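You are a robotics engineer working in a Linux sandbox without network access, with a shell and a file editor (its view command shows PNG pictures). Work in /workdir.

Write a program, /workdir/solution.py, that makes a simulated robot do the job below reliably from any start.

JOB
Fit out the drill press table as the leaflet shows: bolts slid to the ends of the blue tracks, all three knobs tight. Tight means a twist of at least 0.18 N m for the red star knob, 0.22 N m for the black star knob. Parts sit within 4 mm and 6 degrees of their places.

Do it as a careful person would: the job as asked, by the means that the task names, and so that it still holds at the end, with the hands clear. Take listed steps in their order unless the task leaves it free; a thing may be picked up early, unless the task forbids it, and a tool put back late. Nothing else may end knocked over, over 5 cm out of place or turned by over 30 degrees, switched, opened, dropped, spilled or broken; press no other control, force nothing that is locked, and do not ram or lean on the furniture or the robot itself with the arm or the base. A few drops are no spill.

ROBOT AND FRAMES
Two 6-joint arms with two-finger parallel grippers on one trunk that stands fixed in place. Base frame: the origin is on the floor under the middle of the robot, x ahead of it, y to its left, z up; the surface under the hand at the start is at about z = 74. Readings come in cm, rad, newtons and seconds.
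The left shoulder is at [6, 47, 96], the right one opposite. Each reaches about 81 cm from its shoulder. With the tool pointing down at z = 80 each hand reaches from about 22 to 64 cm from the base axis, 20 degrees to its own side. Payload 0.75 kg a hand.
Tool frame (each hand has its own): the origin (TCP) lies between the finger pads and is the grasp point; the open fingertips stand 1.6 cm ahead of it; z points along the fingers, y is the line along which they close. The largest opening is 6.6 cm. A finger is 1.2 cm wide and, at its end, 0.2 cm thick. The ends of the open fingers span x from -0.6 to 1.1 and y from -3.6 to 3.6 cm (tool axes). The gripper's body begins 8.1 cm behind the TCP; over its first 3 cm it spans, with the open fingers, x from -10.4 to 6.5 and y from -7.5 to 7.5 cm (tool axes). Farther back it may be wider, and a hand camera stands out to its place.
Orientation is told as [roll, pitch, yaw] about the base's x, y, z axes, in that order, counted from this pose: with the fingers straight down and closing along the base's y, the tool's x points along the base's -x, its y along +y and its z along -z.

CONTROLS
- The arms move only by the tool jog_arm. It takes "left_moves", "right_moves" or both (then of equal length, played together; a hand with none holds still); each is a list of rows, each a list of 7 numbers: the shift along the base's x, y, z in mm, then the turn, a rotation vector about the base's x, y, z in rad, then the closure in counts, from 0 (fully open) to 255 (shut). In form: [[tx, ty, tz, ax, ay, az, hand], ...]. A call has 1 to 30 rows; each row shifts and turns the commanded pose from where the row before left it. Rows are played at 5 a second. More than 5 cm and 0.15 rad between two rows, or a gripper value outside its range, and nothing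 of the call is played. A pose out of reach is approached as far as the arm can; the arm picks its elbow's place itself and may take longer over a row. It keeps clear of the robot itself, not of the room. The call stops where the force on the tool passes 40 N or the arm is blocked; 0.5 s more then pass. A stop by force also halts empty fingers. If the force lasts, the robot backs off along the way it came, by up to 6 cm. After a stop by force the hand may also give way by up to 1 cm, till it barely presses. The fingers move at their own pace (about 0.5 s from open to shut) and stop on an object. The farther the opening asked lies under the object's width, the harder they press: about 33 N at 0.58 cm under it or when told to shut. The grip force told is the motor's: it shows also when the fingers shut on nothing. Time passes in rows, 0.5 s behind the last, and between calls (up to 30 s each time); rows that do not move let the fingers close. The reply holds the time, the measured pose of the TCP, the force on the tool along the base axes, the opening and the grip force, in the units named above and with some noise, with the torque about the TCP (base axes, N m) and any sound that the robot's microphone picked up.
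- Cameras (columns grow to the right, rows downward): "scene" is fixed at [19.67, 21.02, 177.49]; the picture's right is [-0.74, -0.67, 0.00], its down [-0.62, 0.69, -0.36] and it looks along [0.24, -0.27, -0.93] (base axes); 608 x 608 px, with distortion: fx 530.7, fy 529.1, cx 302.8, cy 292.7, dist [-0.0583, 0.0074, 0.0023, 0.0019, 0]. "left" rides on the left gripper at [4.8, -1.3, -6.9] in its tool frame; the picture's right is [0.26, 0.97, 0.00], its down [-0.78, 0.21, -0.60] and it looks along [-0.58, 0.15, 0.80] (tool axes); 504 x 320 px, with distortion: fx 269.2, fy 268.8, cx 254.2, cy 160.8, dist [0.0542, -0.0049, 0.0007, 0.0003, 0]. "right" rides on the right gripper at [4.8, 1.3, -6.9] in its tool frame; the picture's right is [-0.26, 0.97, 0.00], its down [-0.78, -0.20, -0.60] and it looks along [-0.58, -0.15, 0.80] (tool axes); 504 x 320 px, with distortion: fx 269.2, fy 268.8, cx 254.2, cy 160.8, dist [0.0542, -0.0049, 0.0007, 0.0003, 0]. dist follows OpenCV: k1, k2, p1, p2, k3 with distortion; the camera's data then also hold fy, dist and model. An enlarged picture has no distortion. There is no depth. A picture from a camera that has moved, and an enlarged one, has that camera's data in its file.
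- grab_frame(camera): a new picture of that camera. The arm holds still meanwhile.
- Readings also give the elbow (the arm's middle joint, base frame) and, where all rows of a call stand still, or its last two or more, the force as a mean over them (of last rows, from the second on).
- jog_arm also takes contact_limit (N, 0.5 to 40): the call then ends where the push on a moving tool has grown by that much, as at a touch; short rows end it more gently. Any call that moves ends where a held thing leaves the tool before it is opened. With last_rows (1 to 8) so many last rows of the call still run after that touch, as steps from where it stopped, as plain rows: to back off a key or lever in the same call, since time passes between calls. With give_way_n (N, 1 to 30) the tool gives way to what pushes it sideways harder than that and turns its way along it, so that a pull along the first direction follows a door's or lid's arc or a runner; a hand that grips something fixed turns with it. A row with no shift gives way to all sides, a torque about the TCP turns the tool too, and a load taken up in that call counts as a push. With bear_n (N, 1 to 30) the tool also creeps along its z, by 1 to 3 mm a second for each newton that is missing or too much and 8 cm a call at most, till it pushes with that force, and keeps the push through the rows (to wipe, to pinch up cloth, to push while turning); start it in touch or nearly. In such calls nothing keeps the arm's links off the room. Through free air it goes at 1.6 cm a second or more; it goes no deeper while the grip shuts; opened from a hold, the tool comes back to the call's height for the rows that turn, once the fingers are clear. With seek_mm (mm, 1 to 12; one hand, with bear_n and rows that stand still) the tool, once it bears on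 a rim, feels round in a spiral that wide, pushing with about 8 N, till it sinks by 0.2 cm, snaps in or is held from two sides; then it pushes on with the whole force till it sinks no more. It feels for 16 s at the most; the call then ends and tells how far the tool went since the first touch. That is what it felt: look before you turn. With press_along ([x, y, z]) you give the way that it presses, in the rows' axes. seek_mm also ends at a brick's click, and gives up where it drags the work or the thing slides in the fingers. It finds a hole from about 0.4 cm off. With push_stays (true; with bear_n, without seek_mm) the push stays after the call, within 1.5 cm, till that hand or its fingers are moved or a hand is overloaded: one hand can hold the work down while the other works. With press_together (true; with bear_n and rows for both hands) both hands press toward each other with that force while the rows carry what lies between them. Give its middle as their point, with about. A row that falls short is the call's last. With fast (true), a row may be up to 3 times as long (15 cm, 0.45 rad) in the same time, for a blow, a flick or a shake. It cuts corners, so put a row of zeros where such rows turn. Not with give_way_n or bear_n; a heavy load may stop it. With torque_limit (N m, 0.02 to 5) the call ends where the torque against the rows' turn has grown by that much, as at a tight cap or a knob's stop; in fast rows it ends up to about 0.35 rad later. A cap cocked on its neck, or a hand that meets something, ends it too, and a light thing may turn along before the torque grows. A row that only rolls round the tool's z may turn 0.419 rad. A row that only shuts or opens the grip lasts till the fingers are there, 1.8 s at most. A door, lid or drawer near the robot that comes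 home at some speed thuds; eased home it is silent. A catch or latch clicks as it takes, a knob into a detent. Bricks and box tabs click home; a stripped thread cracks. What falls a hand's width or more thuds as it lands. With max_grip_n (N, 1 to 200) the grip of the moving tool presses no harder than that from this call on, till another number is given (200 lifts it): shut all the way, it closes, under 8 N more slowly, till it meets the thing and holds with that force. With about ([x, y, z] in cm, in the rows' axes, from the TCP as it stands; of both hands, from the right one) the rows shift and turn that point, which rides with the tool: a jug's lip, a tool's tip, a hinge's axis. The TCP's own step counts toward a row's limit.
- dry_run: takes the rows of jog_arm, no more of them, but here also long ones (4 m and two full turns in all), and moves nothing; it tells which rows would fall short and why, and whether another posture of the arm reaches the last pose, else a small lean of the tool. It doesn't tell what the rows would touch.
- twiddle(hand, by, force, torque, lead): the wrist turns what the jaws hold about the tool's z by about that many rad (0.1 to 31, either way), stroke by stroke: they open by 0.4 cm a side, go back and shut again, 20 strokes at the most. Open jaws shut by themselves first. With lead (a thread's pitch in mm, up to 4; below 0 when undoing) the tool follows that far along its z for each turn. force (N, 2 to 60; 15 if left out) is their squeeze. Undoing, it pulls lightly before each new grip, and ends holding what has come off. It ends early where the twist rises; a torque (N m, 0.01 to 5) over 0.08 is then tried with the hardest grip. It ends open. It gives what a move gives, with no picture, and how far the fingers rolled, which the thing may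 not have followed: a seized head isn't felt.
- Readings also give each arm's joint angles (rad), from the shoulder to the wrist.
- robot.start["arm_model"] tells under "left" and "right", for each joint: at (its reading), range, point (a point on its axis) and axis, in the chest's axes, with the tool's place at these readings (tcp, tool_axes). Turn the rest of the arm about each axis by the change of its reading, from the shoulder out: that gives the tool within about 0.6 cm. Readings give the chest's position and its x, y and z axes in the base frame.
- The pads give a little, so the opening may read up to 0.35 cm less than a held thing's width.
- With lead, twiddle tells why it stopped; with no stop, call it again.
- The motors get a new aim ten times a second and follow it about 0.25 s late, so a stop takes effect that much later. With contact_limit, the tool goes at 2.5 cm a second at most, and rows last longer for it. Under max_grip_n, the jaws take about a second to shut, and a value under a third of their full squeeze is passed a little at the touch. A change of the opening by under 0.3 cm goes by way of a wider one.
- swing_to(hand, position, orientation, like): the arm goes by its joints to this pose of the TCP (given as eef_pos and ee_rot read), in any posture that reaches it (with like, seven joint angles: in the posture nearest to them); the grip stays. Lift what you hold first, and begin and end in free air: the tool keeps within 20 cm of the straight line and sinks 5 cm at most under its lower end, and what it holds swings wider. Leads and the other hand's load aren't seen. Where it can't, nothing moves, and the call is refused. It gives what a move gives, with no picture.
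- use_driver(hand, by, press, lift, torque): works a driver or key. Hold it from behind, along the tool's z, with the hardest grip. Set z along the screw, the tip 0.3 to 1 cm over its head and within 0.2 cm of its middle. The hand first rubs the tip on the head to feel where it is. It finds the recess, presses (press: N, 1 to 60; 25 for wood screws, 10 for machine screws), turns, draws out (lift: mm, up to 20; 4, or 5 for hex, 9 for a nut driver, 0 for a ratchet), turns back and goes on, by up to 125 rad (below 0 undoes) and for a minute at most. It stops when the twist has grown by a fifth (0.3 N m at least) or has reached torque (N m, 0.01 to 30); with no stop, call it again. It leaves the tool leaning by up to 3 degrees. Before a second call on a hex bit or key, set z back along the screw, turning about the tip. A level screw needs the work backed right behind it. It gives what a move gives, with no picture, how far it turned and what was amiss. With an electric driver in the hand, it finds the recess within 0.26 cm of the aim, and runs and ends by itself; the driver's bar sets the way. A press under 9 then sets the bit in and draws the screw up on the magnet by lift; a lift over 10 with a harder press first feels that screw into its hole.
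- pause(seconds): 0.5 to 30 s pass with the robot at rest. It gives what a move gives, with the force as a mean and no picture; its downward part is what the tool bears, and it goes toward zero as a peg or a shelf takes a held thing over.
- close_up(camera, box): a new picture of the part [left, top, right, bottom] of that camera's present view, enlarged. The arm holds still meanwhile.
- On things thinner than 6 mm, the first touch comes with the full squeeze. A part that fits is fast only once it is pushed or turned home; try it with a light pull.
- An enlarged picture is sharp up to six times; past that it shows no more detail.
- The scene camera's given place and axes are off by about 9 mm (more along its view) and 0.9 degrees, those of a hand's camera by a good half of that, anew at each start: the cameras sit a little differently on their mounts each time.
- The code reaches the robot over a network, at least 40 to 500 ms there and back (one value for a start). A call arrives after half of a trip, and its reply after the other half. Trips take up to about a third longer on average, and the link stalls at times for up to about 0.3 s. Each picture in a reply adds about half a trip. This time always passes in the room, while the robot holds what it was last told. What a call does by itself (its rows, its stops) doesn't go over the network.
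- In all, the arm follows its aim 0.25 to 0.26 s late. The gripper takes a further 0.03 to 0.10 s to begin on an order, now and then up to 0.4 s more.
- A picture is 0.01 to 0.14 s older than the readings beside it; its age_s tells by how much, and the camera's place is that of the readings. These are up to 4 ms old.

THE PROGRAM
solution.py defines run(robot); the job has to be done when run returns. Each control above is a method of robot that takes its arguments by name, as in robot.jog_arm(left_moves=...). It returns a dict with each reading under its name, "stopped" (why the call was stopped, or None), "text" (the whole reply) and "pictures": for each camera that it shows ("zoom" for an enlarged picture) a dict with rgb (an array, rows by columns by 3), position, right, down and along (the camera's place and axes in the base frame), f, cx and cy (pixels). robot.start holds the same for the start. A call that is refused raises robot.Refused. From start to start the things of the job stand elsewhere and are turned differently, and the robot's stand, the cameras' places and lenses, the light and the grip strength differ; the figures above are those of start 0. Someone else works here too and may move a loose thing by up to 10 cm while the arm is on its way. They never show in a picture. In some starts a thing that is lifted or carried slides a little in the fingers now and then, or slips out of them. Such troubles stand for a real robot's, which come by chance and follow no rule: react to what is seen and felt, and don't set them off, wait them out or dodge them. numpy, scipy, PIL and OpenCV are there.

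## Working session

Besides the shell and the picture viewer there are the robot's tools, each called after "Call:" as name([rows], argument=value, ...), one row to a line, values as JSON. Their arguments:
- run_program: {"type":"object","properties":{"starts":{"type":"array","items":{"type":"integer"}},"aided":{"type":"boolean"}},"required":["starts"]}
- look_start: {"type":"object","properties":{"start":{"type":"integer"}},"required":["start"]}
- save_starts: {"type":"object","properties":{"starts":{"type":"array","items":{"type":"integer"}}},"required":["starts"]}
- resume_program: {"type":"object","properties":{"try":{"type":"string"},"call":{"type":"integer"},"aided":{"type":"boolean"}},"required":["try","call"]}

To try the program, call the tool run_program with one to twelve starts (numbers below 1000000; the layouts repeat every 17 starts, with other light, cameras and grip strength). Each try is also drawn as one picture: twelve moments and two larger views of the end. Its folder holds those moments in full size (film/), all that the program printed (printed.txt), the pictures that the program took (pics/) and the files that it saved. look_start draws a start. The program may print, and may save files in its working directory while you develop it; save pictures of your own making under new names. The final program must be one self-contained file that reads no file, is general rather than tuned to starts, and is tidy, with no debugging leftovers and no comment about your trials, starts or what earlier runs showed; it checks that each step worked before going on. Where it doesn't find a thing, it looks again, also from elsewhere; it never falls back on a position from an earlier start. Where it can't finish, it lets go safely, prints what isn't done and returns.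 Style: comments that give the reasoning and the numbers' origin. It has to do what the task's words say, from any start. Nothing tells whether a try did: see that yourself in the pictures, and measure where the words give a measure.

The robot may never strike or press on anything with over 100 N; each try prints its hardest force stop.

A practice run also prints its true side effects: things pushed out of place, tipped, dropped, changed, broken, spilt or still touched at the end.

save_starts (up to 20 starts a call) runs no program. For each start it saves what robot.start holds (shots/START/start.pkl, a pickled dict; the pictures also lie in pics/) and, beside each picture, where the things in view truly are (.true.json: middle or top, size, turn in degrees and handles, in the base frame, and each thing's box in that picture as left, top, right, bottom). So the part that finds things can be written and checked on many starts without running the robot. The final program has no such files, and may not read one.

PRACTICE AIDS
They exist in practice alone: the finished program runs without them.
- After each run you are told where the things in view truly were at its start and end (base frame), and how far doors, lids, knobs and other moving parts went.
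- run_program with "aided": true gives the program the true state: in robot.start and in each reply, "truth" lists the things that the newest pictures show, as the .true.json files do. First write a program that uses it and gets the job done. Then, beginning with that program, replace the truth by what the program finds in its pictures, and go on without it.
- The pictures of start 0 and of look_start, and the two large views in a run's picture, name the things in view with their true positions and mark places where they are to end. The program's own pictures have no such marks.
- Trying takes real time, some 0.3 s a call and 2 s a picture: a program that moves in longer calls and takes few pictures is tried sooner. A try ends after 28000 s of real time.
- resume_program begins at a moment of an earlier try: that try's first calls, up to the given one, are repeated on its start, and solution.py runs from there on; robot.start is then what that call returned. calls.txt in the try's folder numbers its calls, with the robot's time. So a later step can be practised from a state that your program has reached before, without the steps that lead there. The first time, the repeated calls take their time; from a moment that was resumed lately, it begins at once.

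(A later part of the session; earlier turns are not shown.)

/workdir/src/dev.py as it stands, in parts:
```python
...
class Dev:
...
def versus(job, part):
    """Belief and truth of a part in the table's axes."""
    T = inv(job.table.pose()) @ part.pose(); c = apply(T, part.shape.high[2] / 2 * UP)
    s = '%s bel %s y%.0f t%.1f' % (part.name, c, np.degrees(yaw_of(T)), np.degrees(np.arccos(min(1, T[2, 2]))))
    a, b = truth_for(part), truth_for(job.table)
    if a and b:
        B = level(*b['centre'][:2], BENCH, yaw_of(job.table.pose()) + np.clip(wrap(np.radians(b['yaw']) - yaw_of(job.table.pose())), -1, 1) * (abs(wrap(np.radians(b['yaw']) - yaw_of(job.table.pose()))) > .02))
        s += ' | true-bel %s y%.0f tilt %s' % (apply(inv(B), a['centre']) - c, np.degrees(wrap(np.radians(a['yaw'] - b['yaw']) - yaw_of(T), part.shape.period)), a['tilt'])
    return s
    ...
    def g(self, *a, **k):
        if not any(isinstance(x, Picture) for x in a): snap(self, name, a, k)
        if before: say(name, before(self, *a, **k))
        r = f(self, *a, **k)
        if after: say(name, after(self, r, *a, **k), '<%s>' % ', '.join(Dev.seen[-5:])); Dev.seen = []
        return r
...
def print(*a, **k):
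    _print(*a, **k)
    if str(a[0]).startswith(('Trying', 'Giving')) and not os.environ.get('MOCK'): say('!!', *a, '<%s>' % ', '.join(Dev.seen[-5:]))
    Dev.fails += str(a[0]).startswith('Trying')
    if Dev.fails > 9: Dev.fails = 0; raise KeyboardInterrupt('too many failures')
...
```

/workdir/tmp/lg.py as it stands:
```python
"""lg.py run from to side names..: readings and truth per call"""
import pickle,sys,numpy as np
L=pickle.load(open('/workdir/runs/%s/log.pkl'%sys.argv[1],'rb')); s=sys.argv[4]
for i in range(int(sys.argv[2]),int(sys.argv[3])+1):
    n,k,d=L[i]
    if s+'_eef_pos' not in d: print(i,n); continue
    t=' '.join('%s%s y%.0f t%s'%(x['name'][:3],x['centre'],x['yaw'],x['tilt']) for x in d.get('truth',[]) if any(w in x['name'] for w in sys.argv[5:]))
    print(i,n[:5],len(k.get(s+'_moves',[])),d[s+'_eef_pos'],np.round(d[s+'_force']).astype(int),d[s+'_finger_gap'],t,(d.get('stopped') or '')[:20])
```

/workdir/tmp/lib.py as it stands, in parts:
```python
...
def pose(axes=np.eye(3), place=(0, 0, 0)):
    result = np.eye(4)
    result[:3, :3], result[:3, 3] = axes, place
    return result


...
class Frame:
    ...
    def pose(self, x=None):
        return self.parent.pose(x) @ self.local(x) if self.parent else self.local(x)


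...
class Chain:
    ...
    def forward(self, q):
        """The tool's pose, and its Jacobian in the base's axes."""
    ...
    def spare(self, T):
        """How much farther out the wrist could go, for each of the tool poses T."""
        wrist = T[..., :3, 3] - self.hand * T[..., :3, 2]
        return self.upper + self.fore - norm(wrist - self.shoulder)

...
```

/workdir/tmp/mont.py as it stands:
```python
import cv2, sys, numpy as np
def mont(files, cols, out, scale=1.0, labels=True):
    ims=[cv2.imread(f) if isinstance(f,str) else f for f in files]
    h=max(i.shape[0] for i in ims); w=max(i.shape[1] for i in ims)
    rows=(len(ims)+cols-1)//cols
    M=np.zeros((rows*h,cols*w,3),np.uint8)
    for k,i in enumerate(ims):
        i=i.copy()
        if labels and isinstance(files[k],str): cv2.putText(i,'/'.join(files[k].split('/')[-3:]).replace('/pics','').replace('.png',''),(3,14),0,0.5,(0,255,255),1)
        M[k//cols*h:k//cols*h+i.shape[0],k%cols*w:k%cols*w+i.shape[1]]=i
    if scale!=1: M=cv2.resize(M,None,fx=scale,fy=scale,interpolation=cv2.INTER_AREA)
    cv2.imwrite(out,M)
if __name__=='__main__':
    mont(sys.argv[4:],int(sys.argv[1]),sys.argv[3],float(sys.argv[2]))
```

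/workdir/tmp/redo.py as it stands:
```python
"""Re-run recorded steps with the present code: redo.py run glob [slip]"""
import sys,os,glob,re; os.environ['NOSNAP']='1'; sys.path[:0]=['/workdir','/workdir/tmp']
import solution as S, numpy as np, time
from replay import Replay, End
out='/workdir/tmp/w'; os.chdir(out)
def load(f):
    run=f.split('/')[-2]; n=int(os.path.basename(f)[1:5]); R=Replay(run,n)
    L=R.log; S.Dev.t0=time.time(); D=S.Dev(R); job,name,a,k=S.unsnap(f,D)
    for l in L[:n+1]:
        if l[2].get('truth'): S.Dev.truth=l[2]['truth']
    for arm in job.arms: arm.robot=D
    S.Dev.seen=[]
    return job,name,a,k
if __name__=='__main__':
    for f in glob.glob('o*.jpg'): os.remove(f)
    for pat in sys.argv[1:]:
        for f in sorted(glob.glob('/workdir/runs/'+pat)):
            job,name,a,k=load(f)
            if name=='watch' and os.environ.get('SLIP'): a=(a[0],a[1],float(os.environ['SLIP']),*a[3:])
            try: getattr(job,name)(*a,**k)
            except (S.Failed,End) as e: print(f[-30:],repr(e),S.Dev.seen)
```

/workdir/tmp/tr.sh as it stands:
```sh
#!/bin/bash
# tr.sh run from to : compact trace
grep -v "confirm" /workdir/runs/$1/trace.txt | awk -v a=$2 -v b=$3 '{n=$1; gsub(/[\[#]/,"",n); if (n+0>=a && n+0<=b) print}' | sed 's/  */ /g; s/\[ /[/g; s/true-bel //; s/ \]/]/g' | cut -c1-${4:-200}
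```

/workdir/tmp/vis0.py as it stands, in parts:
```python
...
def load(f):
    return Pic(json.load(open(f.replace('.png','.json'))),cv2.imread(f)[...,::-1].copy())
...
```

```bash
cd /workdir && tmp/tr.sh 022_start71 499 700 190 | grep -v tighten | head -24; cat > tmp/fy.py <<'E'
"""fy.py run from to : fence and bolts in the table's axes, as they change"""
import pickle,sys,numpy as np
L=pickle.load(open('/workdir/runs/%s/log.pkl'%sys.argv[1],'rb')); last=None
for i in range(int(sys.argv[2]),min(len(L),int(sys.argv[3])+1)):
    T=L[i][2].get('truth') or []; g=lambda w:[x for x in T if w in x['name']]
    if not g('press table') or not g('cherry'): continue
    t=g('press table')[0]; a=np.radians(t['yaw']); R=np.array([[np.cos(a),np.sin(a)],[-np.sin(a),np.cos(a)]])
    s='tab %s y%.1f fence %s y%.1f '%(t['centre'][:2],t['yaw'],(R@(np.array(g('cherry')[0]['centre'][:2])-t['centre'][:2])).round(2),g('cherry')[0]['yaw']-t['yaw'])+' '.join(str((R@(np.array(b['centre'][:2])-t['centre'][:2])).round(2)) for b in g('bolt'))
    if s!=last: print(i,s)
    last=s
E
python3 tmp/fy.py 022_start71 400 860
```

```text
[499 t908] regrip short 0.07 [0.04 -0.14 0.05] off [-0.32 0. 0.2] [-0.14 0.07 0.07] y1 tilt 1 <table 0.78, fence 0.85, bolt -1.00, black 0.69 0.70>
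[510 t940] regrip short 0.15 [-0. -0.2 -0.08] off [-0.29 0. 0.54] [0. 0.03 0.11] y3 tilt 1 <table 0.81, fence 0.81, bolt -1.00, black 0.76 0.78>
[521 t972] regrip short 0.16 [-0.13 -0.31 -0.15] off [-0.67 0. 0.76] [0.03 0.01 0.18] y6 tilt 3 <table 0.29 0.81, fence 0.76 0.75, bolt -1.00, black 0.75 0.78>
 #522 jog_arm stopped in row 18 (right hand): the torque grew by the amount asked; the commanded pose is now the measured one
 #528 jog_arm stopped in row 20 (right hand): the torque grew by the amount asked; the commanded pose is now the measured one
[541 t1006] inspect True [0.16 0.12 -0.02] black knob bel [9.56 6.81 7.33] y173 t0.4 | [-0. -0.65 -0.03] y-0 tilt 0 <bolt -1.00, table 1.00, fence 0.74, bolt -1.00, black 0.76 0.79>
[551 t1028] grasp right black knob True gap 3.51 lean 0 miss [0.05 -0.01 0.12] <black 0.95, black 0.91, black 0.81>
[555 t1034] watch miss [-0.34 0.5 4.04] [0. 0. -0.] hand [0.02 -0.04 -0.13] F [1. 2. 5.] [0. -0.1 0.05] y-0 tilt 2 <black 0.82, table 0.72 0.72>
[558 t1040] watch miss [-0.12 0.13 0.68] [-0. 0. 0.] hand [0.02 -0.04 -0.14] F [2. 2. 5.] [0.08 -0.08 0.12] y-1 tilt 2 <black 0.78 0.78, table 0.66 0.67>
[560 t1044] watch miss [-0.17 0.07 -0.02] [0. -0. 0.] hand [0.01 -0.04 -0.14] F [1. 2. 6.] [0.1 -0.02 0.02] y-0 tilt 1 <black 0.70 0.68 0.71, table 0.63 0.64>
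[567 t1052] inspect False [21.71 -13.6 -3.88] black knob bel [12.33 -6.83 3.5] y120 t0.0 | [0.05 -0.05 -0.] y-1 tilt 0 <table 0.76 0.76, table 0.71, black 0.80>
[567 t1052] set_aside black knob bel [12.33 -6.83 3.5] y120 t0.0 | [0.05 -0.05 -0.] y-1 tilt 0 <>
[580 t1082] grasp left black knob True gap 3.55 lean 0 miss [0.04 -0.06 0.23] <table 0.91, black 0.89, table 0.66 0.68, black 0.91, black 0.75>
[584 t1087] watch miss [-0.11 0.08 4.76] [0. -0. -0.] hand [-0.07 -0.01 -0.23] F [-17. 13. -1.] [-0.01 -0.03 0.04] y-1 tilt 0 <black 0.63 0.66 0.68 0.69, table 0.83, fence 0.44 0.53, bolt -1
[587 t1094] watch miss [-0.04 0.43 1.4] [0. -0. 0.] hand [-0.07 -0.01 -0.24] F [3. -4. 4.] [0.01 -0.37 -0.01] y-1 tilt 0 <black 0.72 0.71 0.71, table 0.45 0.40, fence 0.83, bolt -1.00>
[589 t1099] watch miss [0.04 0.01 0.55] [0. -0. 0.] hand [-0.07 -0.01 -0.24] F [3. -3. 8.] [0.04 -0.16 0.05] y-2 tilt 1 <black 0.67 0.67 0.67, table 0.79, fence 0.90, bolt -1.00>
[592 t1108] watch miss [-0.04 -0.25 0.41] [-4. -3. -0.] hand [-0.08 -0.01 -0.22] F [-3. 1. -13.] [-0.02 -0.01 0.39] y-1 tilt 2 <black 0.68 0.66 0.65, table 0.75 0.67, fence 0.71 0.73, bolt -
[601 t1127] regrip short 0.11 [0.03 -0.23 0.35] off [-0.01 0. -0.03] [0.05 -0.04 0.15] y-0 tilt 0 <table 0.85, fence 0.62 0.58, bolt -1.00, black 0.80>
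[611 t1155] regrip short 0.13 [0.08 -0.33 0.19] off [0.04 0. 0.03] [0.02 -0.02 0.2] y-2 tilt 1 <table 0.85, fence 0.60 0.51, bolt -1.00, black 0.82>
[621 t1183] regrip short 0.18 [0.05 -0.32 0.07] off [-0.09 0. 0.04] [0.04 0.03 0.22] y-2 tilt 0 <table 0.85, fence 0.66 0.64, bolt -1.00, black 0.89>
[630 t1208] regrip short 0.22 [0.09 -0.35 -0.04] off [0.05 0. 0.1] [0.03 0. 0.21] y-2 tilt 1 <table 0.88, fence 0.64 0.65, bolt -1.00, black 0.87>
[639 t1233] regrip short 0.29 [0.07 -0.33 -0.1] off [-0.01 0. 0.12] [-0.01 -0.05 0.17] y-2 tilt 0 <table 0.88, fence 0.65 0.64, bolt -1.00, black 0.81>
[650 t1263] regrip short 0.36 [0.05 -0.33 -0.23] off [0. 0. -0.03] [0.04 -0.06 0.2] y-2 tilt 1 <table 0.84, fence 0.57 0.60, bolt -1.00, black 0.84>
[660 t1291] regrip short 0.39 [-0.02 -0.25 -0.28] off [-0.01 0. 0.05] [0.08 -0.02 0.14] y-1 tilt 0 <table 0.92, fence 0.58 0.64, bolt -1.00, black 0.81>
400 tab [36.1, 8.8] y-109.0 fence [0.1  6.17] y1.0 [-9.48  6.04] [9.49 6.23]
447 tab [36.1, 8.8] y-109.0 fence [0.   6.14] y1.0 [-9.48  6.04] [9.49 6.23]
448 tab [36.0, 8.8] y-109.0 fence [0.1  6.17] y1.0 [-9.52  6.14] [9.49 6.23]
450 tab [36.0, 8.8] y-109.0 fence [-0.03  6.23] y1.0 [-9.52  6.14] [9.36 6.29]
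452 tab [36.0, 8.8] y-109.0 fence [-0.03  6.23] y1.0 [-9.52  6.14] [9.46 6.32]
459 tab [36.1, 8.8] y-109.0 fence [0.   6.14] y1.0 [-9.48  6.04] [9.49 6.23]
467 tab [36.1, 8.8] y-109.0 fence [0.   6.14] y1.0 [-9.48  6.04] [9.39 6.2 ]
468 tab [36.1, 8.8] y-109.0 fence [0.   6.14] y1.0 [-9.48  6.04] [9.49 6.23]
479 tab [36.1, 8.8] y-109.0 fence [-0.09  6.1 ] y1.0 [-9.48  6.04] [9.36 6.29]
481 tab [36.1, 8.8] y-109.0 fence [-0.09  6.1 ] y1.0 [-9.48  6.04] [9.49 6.23]
489 tab [36.1, 8.8] y-109.0 fence [-0.09  6.1 ] y1.0 [-9.48  6.04] [9.46 6.32]
490 tab [36.1, 8.8] y-109.0 fence [-0.12  6.2 ] y1.0 [-9.48  6.04] [9.46 6.32]
491 tab [36.1, 8.8] y-109.0 fence [-0.12  6.2 ] y1.0 [-9.48  6.04] [9.36 6.29]
492 tab [36.1, 8.8] y-109.0 fence [-0.12  6.2 ] y1.0 [-9.48  6.04] [9.46 6.32]
499 tab [36.1, 8.8] y-109.0 fence [-0.12  6.2 ] y1.0 [-9.48  6.04] [9.39 6.2 ]
500 tab [36.2, 8.9] y-108.0 fence [-0.02  6.2 ] y1.0 [-9.47  6.18] [9.53 6.25]
501 tab [36.2, 8.9] y-108.0 fence [-0.02  6.2 ] y1.0 [-9.57  6.14] [9.53 6.25]
510 tab [36.2, 8.9] y-108.0 fence [0.01 6.1 ] y0.0 [-9.57  6.14] [9.47 6.13]
511 tab [36.4, 9.1] y-108.0 fence [-0.11  6.17] y1.0 [-9.54  6.05] [9.41 6.32]
512 tab [36.4, 9.1] y-108.0 fence [-0.11  6.17] y1.0 [-9.63  6.02] [9.41 6.32]
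513 tab [36.6, 9.2] y-107.0 fence [0.03 6.07] y1.0 [-9.5   6.09] [9.52 6.15]
514 tab [36.6, 9.2] y-107.0 fence [0.03 6.07] y1.0 [-9.5   6.09] [9.61 6.18]
521 tab [36.6, 9.2] y-107.0 fence [-0.07  6.04] y0.0 [-9.5   6.09] [9.45 6.03]
522 tab [37.1, 10.2] y-107.0 fence [-0.07  6.04] y1.0 [-9.56  5.97] [9.39 6.22]
525 tab [37.1, 10.2] y-107.0 fence [-0.07  6.04] y1.0 [-9.56  5.97] [9.36 6.31]
527 tab [37.1, 10.2] y-107.0 fence [-0.07  6.04] y1.0 [-9.56  5.97] [9.46 6.34]
528 tab [37.5, 9.1] y-107.0 fence [-0.48  6.02] y1.0 [-9.78  6.  ] [9.2  6.16]
529 tab [37.3, 9.1] y-107.0 fence [-0.32  6.18] y0.0 [-9.72  6.13] [9.3  6.19]
530 tab [37.3, 9.0] y-107.0 fence [-0.39  6.05] y0.0 [-9.72  6.13] [9.3  6.19]
531 tab [37.3, 9.0] y-108.0 fence [-0.4   6.07] y1.0 [-9.73  5.99] [9.25 6.16]
533 tab [37.2, 9.1] y-108.0 fence [-0.3   6.11] y1.0 [-9.66  6.11] [9.34 6.19]
534 tab [37.3, 9.2] y-109.0 fence [-0.31  6.13] y1.0 [-9.67  5.98] [9.27 6.26]
535 tab [37.4, 9.2] y-108.0 fence [-0.3   6.11] y0.0 [-9.66  6.11] [9.34 6.19]
536 tab [37.4, 9.2] y-108.0 fence [-0.08  6.07] y0.0 [-9.57  6.14] [9.57 6.16]
588 tab [37.4, 9.2] y-108.0 fence [-0.08  6.07] y0.0 [-9.54  6.05] [9.57 6.16]
591 tab [37.3, 9.3] y-108.0 fence [-0.11  6.17] y1.0 [-9.6   5.92] [9.53 6.25]
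593 tab [37.4, 9.2] y-108.0 fence [-0.08  6.07] y0.0 [-9.63  6.02] [9.53 6.25]
595 tab [37.4, 9.2] y-108.0 fence [-0.08  6.07] y0.0 [-9.51  5.95] [9.53 6.25]
602 tab [37.4, 9.2] y-108.0 fence [-0.08  6.07] y0.0 [-9.54  6.05] [9.53 6.25]
603 tab [37.4, 9.2] y-108.0 fence [-0.08  6.07] y0.0 [-9.51  5.95] [9.53 6.25]
611 tab [37.4, 9.2] y-108.0 fence [-0.08  6.07] y1.0 [-9.51  5.95] [9.57 6.16]
621 tab [37.4, 9.2] y-108.0 fence [-0.08  6.07] y1.0 [-9.47  5.86] [9.57 6.16]
622 tab [37.4, 9.2] y-108.0 fence [-0.08  6.07] y1.0 [-9.51  5.95] [9.57 6.16]
623 tab [37.4, 9.2] y-108.0 fence [-0.08  6.07] y1.0 [-9.47  5.86] [9.57 6.16]
624 tab [37.4, 9.2] y-108.0 fence [-0.08  6.07] y1.0 [-9.57  5.83] [9.57 6.16]
625 tab [37.4, 9.2] y-108.0 fence [-0.08  6.07] y1.0 [-9.47  5.86] [9.57 6.16]
630 tab [37.4, 9.2] y-108.0 fence [-0.05  5.98] y1.0 [-9.44  5.76] [9.57 6.16]
631 tab [37.4, 9.2] y-108.0 fence [-0.05  5.98] y1.0 [-9.54  5.73] [9.57 6.16]
639 tab [37.4, 9.2] y-108.0 fence [-0.05  5.98] y1.0 [-9.51  5.64] [9.57 6.16]
640 tab [37.4, 9.2] y-108.0 fence [-0.05  5.98] y1.0 [-9.54  5.73] [9.57 6.16]
641 tab [37.4, 9.2] y-108.0 fence [-0.05  5.98] y1.0 [-9.51  5.64] [9.57 6.16]
650 tab [37.4, 9.2] y-108.0 fence [-0.02  5.88] y1.0 [-9.51  5.64] [9.57 6.16]
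653 tab [37.4, 9.2] y-108.0 fence [-0.02  5.88] y1.0 [-9.48  5.54] [9.57 6.16]
654 tab [37.4, 9.2] y-108.0 fence [-0.02  5.88] y1.0 [-9.51  5.64] [9.57 6.16]
661 tab [37.3, 9.2] y-108.0 fence [-0.05  5.98] y1.0 [-9.57  5.83] [9.44 6.22]
662 tab [37.3, 9.2] y-108.0 fence [-0.14  5.95] y1.0 [-9.54  5.73] [9.44 6.22]
729 tab [37.3, 9.3] y-108.0 fence [-0.05  5.98] y1.0 [-9.44  5.76] [9.53 6.25]
757 tab [37.3, 9.2] y-108.0 fence [-0.14  5.95] y2.0 [-9.57  5.83] [9.44 6.22]
760 tab [37.2, 9.4] y-108.0 fence [-0.11  5.85] y2.0 [-9.54  5.73] [9.44 6.22]
761 tab [37.2, 9.4] y-108.0 fence [-0.11  5.85] y2.0 [-9.51  5.64] [9.44 6.22]
762 tab [37.2, 9.5] y-108.0 fence [-0.02  5.88] y2.0 [-9.51  5.64] [9.53 6.25]
769 tab [37.0, 9.5] y-108.0 fence [-0.05  5.98] y2.0 [-9.54  5.73] [9.5  6.35]
770 tab [37.1, 9.4] y-108.0 fence [-0.11  5.85] y2.0 [-9.54  5.73] [9.44 6.22]
779 tab [37.0, 9.5] y-108.0 fence [-0.05  5.98] y2.0 [-9.44  5.76] [9.53 6.25]
780 tab [37.1, 9.4] y-108.0 fence [-0.02  5.88] y1.0 [-9.54  5.73] [9.53 6.25]
781 tab [37.1, 9.4] y-108.0 fence [-0.02  5.88] y1.0 [-9.54  5.73] [9.57 6.16]
782 tab [37.1, 9.4] y-108.0 fence [-0.02  5.88] y1.0 [-9.44  5.76] [9.57 6.16]
788 tab [37.0, 9.4] y-108.0 fence [-0.05  5.98] y1.0 [-9.47  5.86] [9.53 6.25]
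789 tab [37.1, 9.3] y-108.0 fence [-0.14  5.95] y1.0 [-9.54  5.73] [9.44 6.22]
799 tab [37.1, 9.3] y-108.0 fence [-0.11  5.85] y1.0 [-9.54  5.73] [9.47 6.13]
800 tab [37.1, 9.3] y-108.0 fence [-0.05  5.98] y1.0 [-9.47  5.86] [9.53 6.25]
801 tab [37.1, 9.3] y-108.0 fence [-0.05  5.98] y1.0 [-9.44  5.76] [9.47 6.13]
809 tab [37.1, 9.3] y-108.0 fence [-0.02  5.88] y1.0 [-9.44  5.76] [9.47 6.13]
810 tab [37.1, 9.3] y-108.0 fence [-0.05  5.98] y1.0 [-9.47  5.86] [9.53 6.25]
811 tab [37.1, 9.3] y-108.0 fence [-0.05  5.98] y1.0 [-9.44  5.76] [9.57 6.16]
819 tab [37.1, 9.3] y-108.0 fence [-0.02  5.88] y1.0 [-9.44  5.76] [9.57 6.16]
829 tab [37.0, 9.3] y-108.0 fence [-0.05  5.98] y1.0 [-9.47  5.86] [9.53 6.25]
830 tab [37.1, 9.3] y-108.0 fence [-0.02  5.88] y1.0 [-9.44  5.76] [9.57 6.16]
841 tab [37.0, 9.4] y-109.0 fence [-0.03  5.91] y2.0 [-9.48  5.73] [9.46 6.32]
847 tab [37.2, 9.5] y-108.0 fence [-0.11  5.85] y2.0 [-9.54  5.73] [9.44 6.22]
848 tab [37.2, 9.5] y-108.0 fence [-0.05  5.98] y2.0 [-9.54  5.73] [9.44 6.22]
```

```bash
cd /workdir && python3 tmp/mont.py 3 1 tmp/m.png runs/022_start213/o039[34]* runs/022_start213/o040[0-5]* runs/022_start213/o039[5-9]* 2>&1 | tail -1
```

```text
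AttributeError: 'NoneType' object has no attribute 'shape'
```

View /workdir/tmp/m.png

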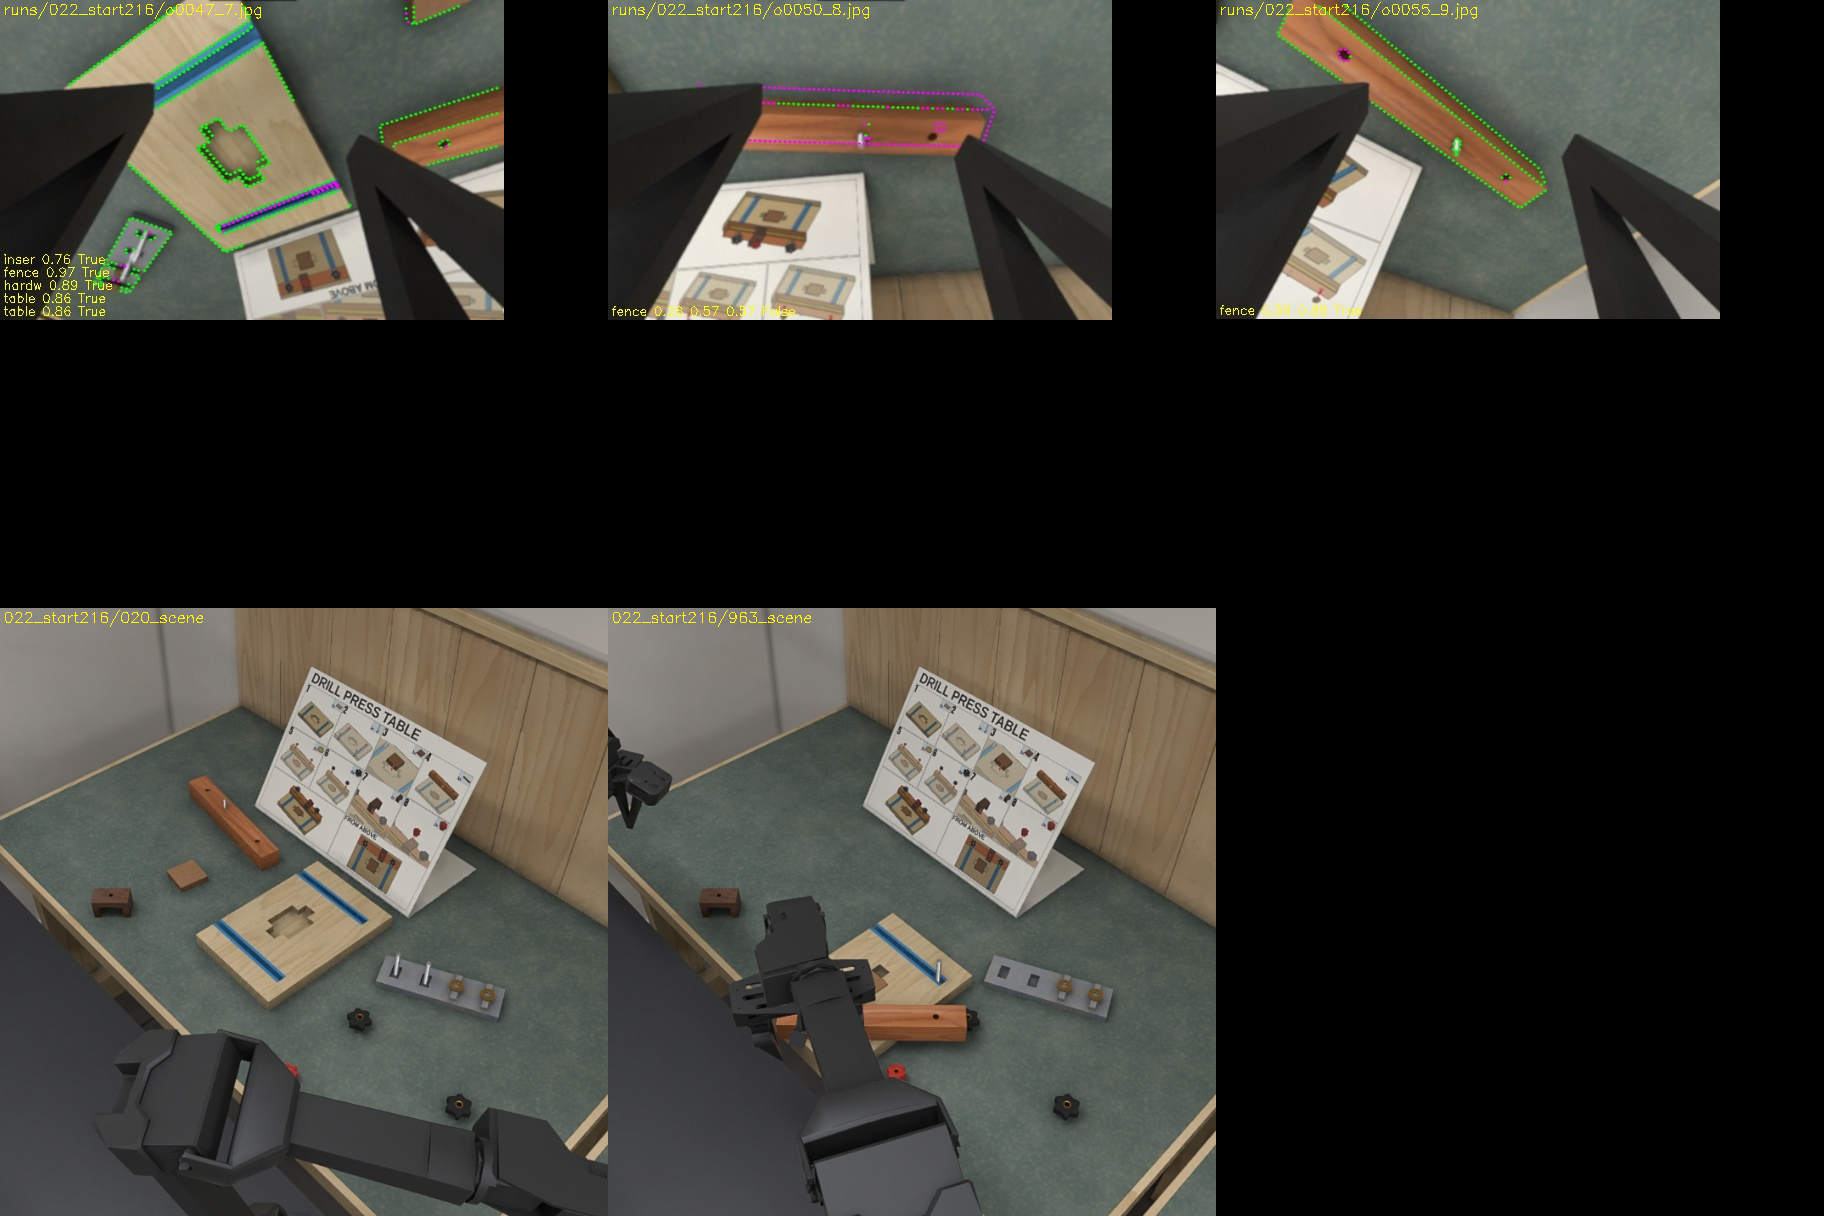

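```bash
cd /workdir && python3 tmp/mont.py 3 1 tmp/m.png $(ls runs/022_start213/o039[34]* runs/022_start213/o040[0-5]* 2>/dev/null| head -3) $(ls runs/022_start71/o0{485,496,507,518,627,541}_* 2>/dev/null) 2>&1 | tail -1; ls runs/022_start71/o0[456]* | tr '\n' ' ' | sed 's/runs.022_start71.//g'
```

```text
o0401_0.jpg o0402_1.jpg o0406_2.jpg o0408_3.jpg o0413_4.jpg o0417_5.jpg o0420_6.jpg o0422_7.jpg o0428_8.jpg o0433_9.jpg o0435_0.jpg o0438_1.jpg o0442_2.jpg o0444_3.jpg o0446_4.jpg o0449_5.jpg o0455_6.jpg o0464_7.jpg o0473_8.jpg o0484_9.jpg o0495_0.jpg o0506_1.jpg o0517_2.jpg o0540_3.jpg o0541_4.jpg o0545_5.jpg o0548_6.jpg o0551_7.jpg o0555_8.jpg o0558_9.jpg o0560_0.jpg o0566_1.jpg o0567_2.jpg o0575_3.jpg o0577_4.jpg o0580_5.jpg o0584_6.jpg o0587_7.jpg o0589_8.jpg o0592_9.jpg o0598_0.jpg o0608_1.jpg o0618_2.jpg o0628_3.jpg o0637_4.jpg o0646_5.jpg o0657_6.jpg o0678_7.jpg o0679_8.jpg o0684_9.jpg o0686_0.jpg o0689_1.jpg o0693_2.jpg o0696_3.jpg o0698_4.jpg 
```

View /workdir/tmp/m.png

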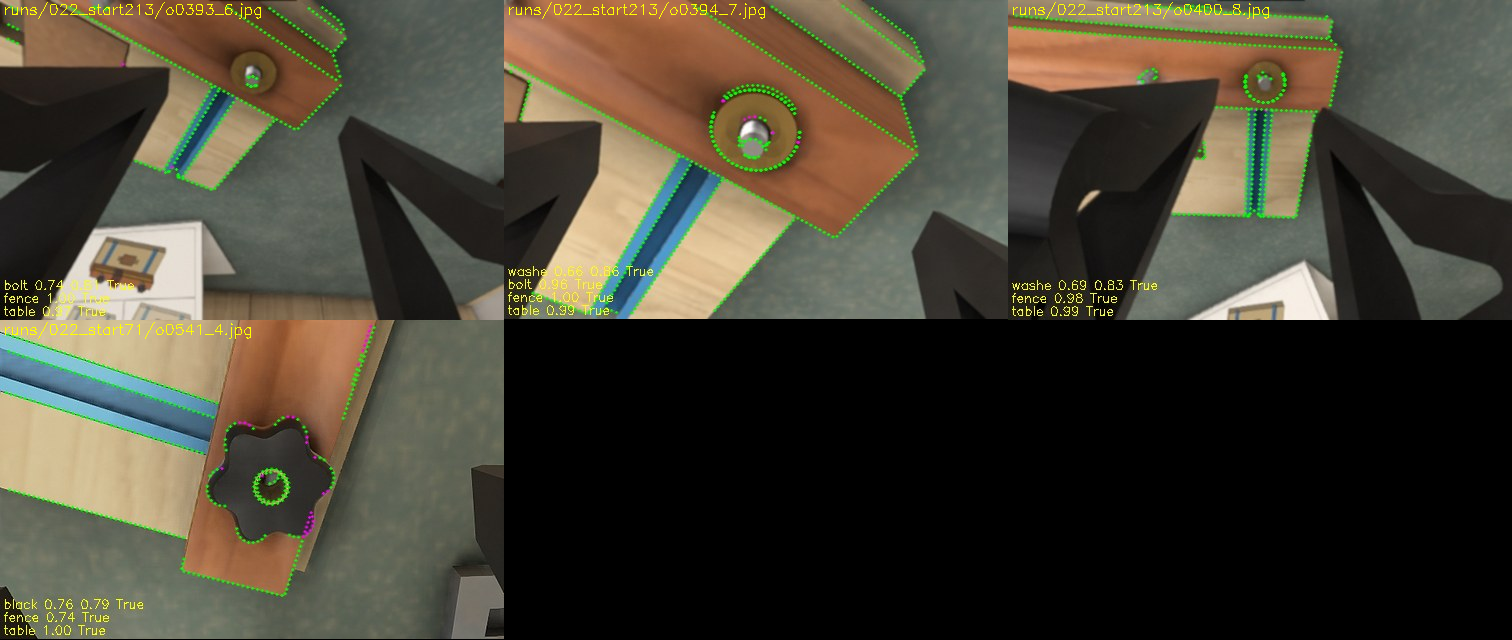

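```bash
cd /workdir && cat > tmp/t11.py <<'E'
import sys; sys.path.insert(0,'/workdir/tmp')
from redo import *
for f in sorted(glob.glob('/workdir/runs/022_start71/s0[45]*_regrip.pkl'))[:8]:
    job,name,a,k=load(f); arm=a[0]
    print(f[-18:],arm.side,'spare %.2f read-spare %.2f'%(arm.chain.spare(arm.pose()),arm.chain.spare(arm.chain.forward(arm.q)[0])),'trim',(arm.trim*1e3).round(),arm.trials,'off',(job.belief.x[arm.offsets]*1e3).round())
E
python3 tmp/t11.py; python3 tmp/lg.py 022_start71 500 522 right | cut -c1-120
```

```text
1/s0450_regrip.pkl right spare 4.25 read-spare 4.17 trim [ 1. -2.  3. -2. -3. -2.] 1 off [-12.   6.   0.  35. -41.  41.]
1/s0459_regrip.pkl right spare 3.69 read-spare 3.63 trim [ 1. -2.  3. -3. -3.  0.] 2 off [-12.   6.   1.  36. -41.  40.]
1/s0468_regrip.pkl right spare 3.47 read-spare 3.41 trim [ 1. -3.  5. -1. -4. -2.] 3 off [-12.   6.   1.  36. -40.  40.]
1/s0479_regrip.pkl right spare 3.53 read-spare 3.47 trim [ 3. -7. 10.  0. -5. -3.] 3 off [-12.   6.   1.  36. -40.  40.]
1/s0490_regrip.pkl right spare 3.56 read-spare 3.50 trim [  4. -15.  28.  -1. -15.  -1.] 3 off [-12.   7.   1.  37. -40.  40.]
1/s0501_regrip.pkl right spare 3.51 read-spare 3.45 trim [  5. -22.  35.  -1. -23.   3.] 3 off [-12.   7.   1.  37. -40.  40.]
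1/s0512_regrip.pkl right spare 3.20 read-spare 3.13 trim [  3. -22.  35.   1. -28.  -1.] 3 off [-12.   7.   1.  37. -41.  39.]
1/s0593_regrip.pkl left spare 8.66 read-spare 8.52 trim [ 1.  1. -2. -1.  3.  3.] 2 off [  9. -12.   2. -32. -44. -77.]
500 jog_a 30 [39.63, -2.51, 82.93] [-7 -8  4] 3.55  
501 jog_a 11 [39.67, -2.51, 82.92] [-12 -16   2] 3.55  
502 jog_a 2 [39.65, -2.47, 82.93] [-11 -15  -5] 3.55  
503 jog_a 4 [39.66, -2.46, 82.95] [ 0 -1  0] 6.6  
504 jog_a 4 [39.85, -2.19, 84.9] [ 1  1 -8] 6.6  
505 jog_a 16 [40.02, -2.08, 85.59] [ 3  5 -3] 6.6  
506 grab_frame
507 jog_a 10 [39.51, -2.43, 82.84] [0 0 3] 6.6  
508 jog_a 10 [39.67, -2.39, 83.14] [2 3 6] 6.6  
509 jog_a 10 [39.69, -2.32, 83.26] [2 2 7] 6.6  
510 jog_a 4 [39.68, -2.34, 83.17] [ 0 -1  6] 3.55  
511 jog_a 30 [39.85, -2.27, 83.12] [-4 -4  7] 3.53  
512 jog_a 11 [39.97, -2.17, 83.1] [-20 -26  -1] 3.53  
513 jog_a 2 [40.17, -2.05, 83.09] [-10 -13  -1] 3.53  
514 jog_a 4 [40.24, -1.84, 83.1] [-2 -3 -1] 6.6  
515 jog_a 4 [40.56, -1.42, 84.97] [ 4  4 -9] 6.6  
516 jog_a 16 [40.69, -1.26, 85.69] [-4 -4 -6] 6.6  
517 grab_frame
518 jog_a 10 [40.32, -1.74, 83.03] [-2 -3  5] 6.6  
519 jog_a 12 [40.43, -1.65, 83.4] [2 2 6] 6.6  
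520 jog_a 12 [40.41, -1.51, 83.37] [3 2 5] 6.6  
521 jog_a 4 [40.51, -1.58, 83.34] [ -6 -11   3] 3.55  
522 jog_a 30 [40.78, -1.66, 83.32] [-6 -8 -3] 3.45  stopped in row 18 (r
```

```bash
cd /workdir && for r in 212 215 208 239 229; do echo "== $r"; grep -v "confirm\|tighten" runs/022_start$r/trace.txt | grep -B2 -A2 '!!' | sed 's/  */ /g; s/\[ /[/g; s/true-bel //' | cut -c1-190 | grep -v "recover doubted"; done
```

```text
== 212
[15 t25] calibrate False [-0.47 -0.37 -0.34] <finge 0.90, finge 0.18>
[20 t30] calibrate False [-0.46 -0.36 -0.35] <finge 0.90, finge 0.17>
[20 t30] !! Trying again: the left camera does not show its fingers. <>
[27 t37] calibrate True [-0.69 -0.17 -0.88] <finge 1.00, finge 1.00>
--
[91 t159] set_aside black knob bel [-25.22 11.25 1.11] y-61 t0.1 | [0.08 0.37 -0.01] y0 tilt 0 <>
[91 t159] route [-6. -9. 0.] [] <>
[100 t183] !! Trying again: the table is not where it was. <table 0.62 0.62, table 0.08 0.14>
[109 t199] recognise table False <table 0.62 0.62, table 0.08 0.14, table 0.05 0.38, table 0.04 0.34>
--
[394 t699] watch miss [-1.19 1.6 1.67] [-1. -1. -0.] hand [-0.06 0. -0.21] F [-0. 2. 5.] [0.15 -0.12 -0.03] y-7 tilt 4 <washe 0.95, table 0.93, fence 0.74 0.77, bolt 1.00>
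[396 t704] watch miss [-1.33 1.95 0.5 ] [-1. -0. -0.] hand [-0.06 0. -0.21] F [-12. -30. 2.] [0.17 -0.14 0.02] y-7 tilt 3 <washe 0.91, table 0.87, fence 0.65 0.67, bolt 1.00>
[402 t711] !! Trying again: the washer is not where it was. <bolt 0.80, table 0.89, fence 0.91, bolt 0.96, washe 0.17 0.21>
[415 t741] recognise washer False <washe 0.24 0.15, table 0.89, fence 0.78 0.78, bolt -1.00, washe 0.20 0.23>
--
[640 t1163] regrip short -0.29 [0.24 0.02 -0.08] off [-0.11 0. 0.54] [-0.2 -1.19 0.25] y5 tilt 2 <table 0.77 0.76, fence 0.95, bolt -1.00, black 0.88>
[651 t1194] regrip short -0.72 [0.11 0.08 -0.1 ] off [-0.01 0. 0.5 ] [-0.18 -2.11 0.18] y5 tilt 1 <table 0.67 0.69, fence 0.19 0.88, bolt -1.00, black 0.86>
[651 t1194] !! Trying again: the fence has slid back. <>
[660 t1206] recognise black knob True <table 0.42 0.82, fence 0.48 0.93, bolt -1.00, black 0.91>
== 215
[413 t781] regrip short 0.25 [0.07 -0.22 -0.06] off [0.02 0. -0.11] [-0.15 0.13 0.13] y1 tilt 0 <table 1.00, fence 0.89, bolt -1.00, black 0.79>
[424 t813] regrip short 0.39 [0.12 -0.17 -0.08] off [-0.03 0. 0.09] [-0.12 0.09 0.15] y1 tilt 0 <table 0.99, fence 0.86, bolt -1.00, black 0.80>
[424 t813] !! Trying again: the fence has slid back. <>
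[433 t826] recognise black knob True <table 0.87, fence 0.89, bolt -1.00, black 0.79>
== 208
[51 t108] survey tab 0.7/1 har 0.8/0 fen 0.7/0 ins 0.6/0 sto 0.7/0 bla 12.5/11 bla 0.7/-1 red 0.7/1 leaf True off [0 2 -7 6 -29 10] [-16 -3 -3 53 -40 -17] <inser -1.00, stop -1.00, black -1.
[51 t108] route [-19.5 -7.5 0. ] ['black knob'] <>
[58 t134] !! Trying again: the black knob is not where it was. <black -1.00 -1.00>
[71 t167] recognise black knob False <black -1.00 -1.00, black -1.00 -1.00, black -1.00 -1.00>
--
[415 t862] watch miss [-0.01 0. 1.48] [0. -0. -0.] hand [0.11 -0.05 1.49] F [2. -2. 6.] [0.12 -0.06 0.14] y-2 tilt 4 <black 0.73 0.75, table 0.69 0.68, fence 0.99, bolt 0.92>
[417 t867] watch miss [-0.04 -0.18 0.59] [-0. 1. 0.] hand [0.09 -0.05 1.47] F [1. -2. 5.] [0.1 -0.04 0.14] y-2 tilt 1 <black 0.66 0.64 0.70, table 0.67 0.67, fence 1.00, bolt -1.00>
[418 t873] !! Trying again: the black knob is not where it was. <>
[432 t906] recognise black knob False <table 0.92, black 0.06 0.05, table 0.92, black 0.08 0.05>
== 239
[226 t452] watch miss [-0.01 0.03 0.84] [0. -0. 0.] hand [-0.04 0. 0.01] F [-17. 22. 2.] [0.03 -0.04 0.16] y-0 tilt 1 <inser 0.87, table 0.76 0.74>
[233 t462] inspect False [0.1 0.01 0.04] insert bel [0.08 -1.25 1.73] y89 t5.4 | [0.03 0.05 -0.03] y1 tilt 0 <table 0.71 0.71, table 0.72, inser 0.53 0.94>
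[233 t462] !! Trying again: the insert does not sit in its place. <>
[251 t503] grasp right insert True gap 5.98 lean 8 miss [-0.1 0.01 0.05] <table 0.82, inser 0.66 0.41, table 0.78, inser 0.74 0.73, inser 0.91>
--
 #256 swing_to stops so far: 5, the hardest at 40 N | stopped (right hand): the force on the tool passed its limit at 40 N (the readings are from after the stop); the commanded pose is now t
 #257 jog_arm stops so far: 6, the hardest at 40 N | stopped in row 4 (right hand): the force on the tool passed its limit at 40 N (the readings are from after the stop); the commanded pose 
[258 t514] !! Trying again: the insert is not where it was. <>
[264 t521] recognise insert True <table 0.05 0.94, inser 0.78 0.76>
--
[344 t675] watch miss [-0.02 0.08 0.46] [-0. 0. -0.] hand [-0.03 -0.01 -0.03] F [4. 8. 12.] [-0.09 0.09 0.1 ] y-1 tilt 1 <washe 0.94, table 0.68 0.70, fence 0.65 0.64, bolt 0.94>
[350 t684] inspect False [0.04 0.21 0.32] washer bel [9.52 6.34 6.35] y140 t4.7 | [-0.12 -0.16 -0.25] y-7 tilt 0 <bolt -1.00, table 0.87, fence 0.84, bolt 1.00, washe 0.75 0.91>
[350 t684] !! Trying again: the washer does not sit in its place. <>
[362 t714] grasp right washer False gap 3.77 lean 4 miss [-0.38 0.13 -0.17] <washe 0.85, table 0.72 0.72, fence 0.72 0.74, bolt 0.93, washe 0.88>
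== 229
[9 t21] calibrate True [-0.19 -0.44 -0.01] <finge 1.00, finge 1.00>
[14 t26] calibrate True [-0.38 0.18 -0.24] <finge 1.00, finge 1.00>
[28 t50] !! Trying again: the fence is not where it was. <stop -1.00, black -1.00, black -1.00, red k -1.00, fence 0.44 0.44 0.44>
[33 t58] recognise fence True <black -1.00, black -1.00, red k -1.00, fence 0.44 0.44 0.44, fence 0.65 0.65>
--
[226 t415] push_home before 13.72
[241 t451] grasp left bolt True gap 0.62 lean 19 miss [-0.03 0.03 0.08] <table 0.86, bolt 0.89, table 0.72 0.72, bolt 0.93, bolt 0.93>
[249 t469] !! Trying again: the table is not where it was. <table 0.09 0.41>
[257 t484] recognise table True <table 0.09 0.41, table 0.07 0.48, table 0.10 0.86>
```

```bash
cd /workdir && tmp/tr.sh 022_start212 378 398 170; python3 tmp/lg.py 022_start212 388 397 right washer | sed 's/wid\[34[^t]*t0//;s/wid\[5[^t]*t0//' | cut -c1-150; python3 - <<'E'
import pickle
L=pickle.load(open('/workdir/runs/022_start212/log.pkl','rb'))
for i in (389,390,392,393,395):
    if 'right_joint angles' in L[i][2]: print(i,L[i][2]['right_joint angles'],L[i][2]['left_joint angles'],L[i][2]['left_eef_pos'],L[i][2]['left_ee_rot'])
E
echo; python3 tmp/lg.py 022_start212 92 101 left "press table" | cut -c1-150; echo; python3 tmp/lg.py 022_start229 236 247 left "press table" bolt| cut -c1-190
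```

```text
[382 t670] grasp right washer True gap 2.14 lean 10 miss [-0.07 -0.04 0.22] <hardw 0.96, washe 1.00, hardw 0.91, washe 0.93, washe 0.97>
[386 t678] watch miss [-0.36 0.36 4.85] [-1. -1. -0.] hand [0.03 -0.01 -0.18] F [-10. -26. -1.] [0.15 -0.25 0.01] y7 tilt 0 <washe 0.83, table 0.93, fence 0.94, bolt 1.00
[389 t685] watch miss [-0.27 0.43 1.59] [-2. -1. -0.] hand [0. 0.02 -0.14] F [-10. -32. 2.] [0.14 -0.26 -0.03] y-7 tilt 2 <washe 0.67 0.83, table 0.97, fence 0.72 0.72, b
[391 t690] watch miss [-0.53 0.91 0.95] [-2. -1. -0.] hand [-0.05 0.01 -0.19] F [5. 16. 9.] [0.14 -0.18 -0.] y-7 tilt 6 <washe 0.89, table 0.92, fence 0.65 0.67, bolt -1.
[394 t699] watch miss [-1.19 1.6 1.67] [-1. -1. -0.] hand [-0.06 0. -0.21] F [-0. 2. 5.] [0.15 -0.12 -0.03] y-7 tilt 4 <washe 0.95, table 0.93, fence 0.74 0.77, bolt 1.00
[396 t704] watch miss [-1.33 1.95 0.5] [-1. -0. -0.] hand [-0.06 0. -0.21] F [-12. -30. 2.] [0.17 -0.14 0.02] y-7 tilt 3 <washe 0.91, table 0.87, fence 0.65 0.67, bolt 1.
388 jog_a 15 [29.33, 7.85, 82.27] [-10 -32   2] 2.13 wid[28.5, 8.2, 81.7] y-37 t2  
389 close_up
390 jog_a 17 [29.09, 7.34, 81.6] [ 5 16  9] 2.13 wid[28.2, 7.7, 81.0] y-36 t6  
391 close_up
392 jog_a 18 [28.82, 6.5, 82.28] [ 0 -2  3] 2.13 wid[27.9, 6.8, 81.7] y-36 t4  
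393 jog_a 17 [28.86, 6.51, 82.34] [0 2 5] 2.13 wid[27.9, 6.8, 81.8] y-36 t4  
394 close_up
395 jog_a 18 [28.64, 6.23, 81.21] [-12 -30   2] 2.13 wid[27.7, 6.5, 80.6] y-36 t3  
396 close_up
397 jog_a 4 [28.67, 6.31, 81.28] [-10 -29   2] 3.13 wid[27.7, 6.5, 80.1] y-36 t0  
390 [1.206, 1.045, 0.0, 0.675, -0.11, 1.401, -0.159] [-0.874, -0.323, 0.0, 2.108, -0.024, 1.342, 0.026] [22.15, 67.05, 100.02] [0.023, -0.017, 0.895]
392 [1.204, 1.03, 0.0, 0.682, -0.11, 1.449, -0.162] [-0.874, -0.325, 0.0, 2.108, -0.024, 1.342, 0.026] [22.16, 67.04, 100.02] [0.023, -0.017, 0.895]
393 [1.203, 1.031, 0.0, 0.677, -0.105, 1.452, -0.162] [-0.874, -0.325, 0.0, 2.108, -0.024, 1.342, 0.026] [22.15, 67.04, 100.04] [0.023, -0.017, 0.895]
395 [1.21, 1.051, 0.0, 0.677, -0.12, 1.457, -0.159] [-0.874, -0.326, 0.0, 2.108, -0.024, 1.342, 0.026] [22.15, 67.03, 100.05] [0.023, -0.019, 0.895]

92 jog_a 0 [21.77, 67.31, 99.97] [ 2  2 -1] 6.57 dri[44.1, 12.9, 75.2] y121 t0 
93 swing 0 [21.77, 67.31, 99.98] [ 0  3 -1] 6.57 dri[44.1, 12.9, 75.2] y121 t0 
94 jog_a 0 [21.77, 67.3, 99.99] [ 1  1 -1] 6.57 dri[44.1, 12.9, 75.2] y121 t0 
95 swing 0 [21.77, 67.31, 100.0] [-5 -6 -3] 6.57 dri[44.1, 12.9, 75.2] y121 t0 
96 jog_a 30 [49.2, 17.1, 84.17] [-16  12   2] 6.57 dri[44.1, 12.9, 75.2] y121 t0 
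97 jog_a 4 [49.23, 17.07, 84.18] [-14  11   2] 6.57 dri[44.1, 12.9, 75.2] y121 t0 
98 grab_frame
99 jog_a 11 [50.04, 16.01, 78.91] [ 6 -3  5] 6.57 dri[37.5, 11.1, 75.2] y122 t0 
100 close_up
101 jog_a 4 [50.0, 16.08, 78.82] [ 3 -3  5] 6.57 dri[37.5, 11.1, 75.2] y122 t0 

236 jog_a 10 [48.75, -0.62, 83.22] [  8 -10   5] 2.79 dri[37.7, 3.8, 75.2] y122 t0 tra[27.5, 8.5, 78.3] y-59 t0 tra[49.0, -0.3, 78.3] y-58 t0 
237 close_up
238 jog_a 11 [49.02, -0.83, 79.59] [ 1 -2  5] 2.79 dri[37.7, 3.8, 75.2] y122 t0 tra[27.5, 8.5, 78.3] y-59 t0 tra[49.0, -0.3, 78.3] y-58 t0 
239 jog_a 13 [48.85, -0.77, 79.2] [-9  9  3] 2.79 dri[37.7, 3.8, 75.2] y122 t0 tra[27.5, 8.5, 78.3] y-59 t0 tra[49.0, -0.3, 78.3] y-58 t0 
240 jog_a 4 [48.87, -0.82, 79.12] [ 11 -15   6] 0.62 dri[37.7, 3.8, 75.2] y122 t0 tra[27.5, 8.5, 78.3] y-59 t0 tra[49.0, -0.5, 78.3] y-58 t0 
241 close_up
242 jog_a 30 [40.04, -6.46, 79.59] [-2  4 -9] 0.62 dri[36.4, 2.7, 75.4] y116 t1 tra[26.7, 8.5, 78.3] y-65 t1 tra[40.2, -6.1, 78.7] y-58 t0 
243 jog_a 11 [37.54, -8.07, 79.29] [-12  31   0] 0.61 dri[34.9, 1.5, 75.2] y110 t0 tra[25.9, 8.2, 78.3] y-70 t0 tra[37.7, -7.6, 78.4] y-63 t1 
244 jog_a 2 [37.54, -8.08, 79.3] [-10  21  -2] 0.61 dri[34.9, 1.5, 75.2] y110 t0 tra[25.9, 8.2, 78.3] y-70 t0 tra[37.7, -7.6, 78.4] y-63 t1 
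245 jog_a 4 [37.67, -8.31, 79.68] [-11  21  -1] 2.4 dri[34.9, 1.5, 75.2] y110 t0 tra[25.9, 8.2, 78.3] y-70 t0 tra[37.7, -7.6, 78.3] y-65 t0 
246 jog_a 6 [37.78, -8.62, 83.96] [-2  3 -8] 2.4 dri[34.9, 1.5, 75.2] y110 t0 tra[25.9, 8.2, 78.3] y-70 t0 tra[37.7, -7.6, 78.3] y-65 t0 
247 jog_a 4 [37.77, -8.68, 84.29] [-2  5 -8] 6.58 dri[34.9, 1.5, 75.2] y110 t0 tra[25.9, 8.2, 78.3] y-70 t0 tra[37.7, -7.6, 78.3] y-65 t0 
```

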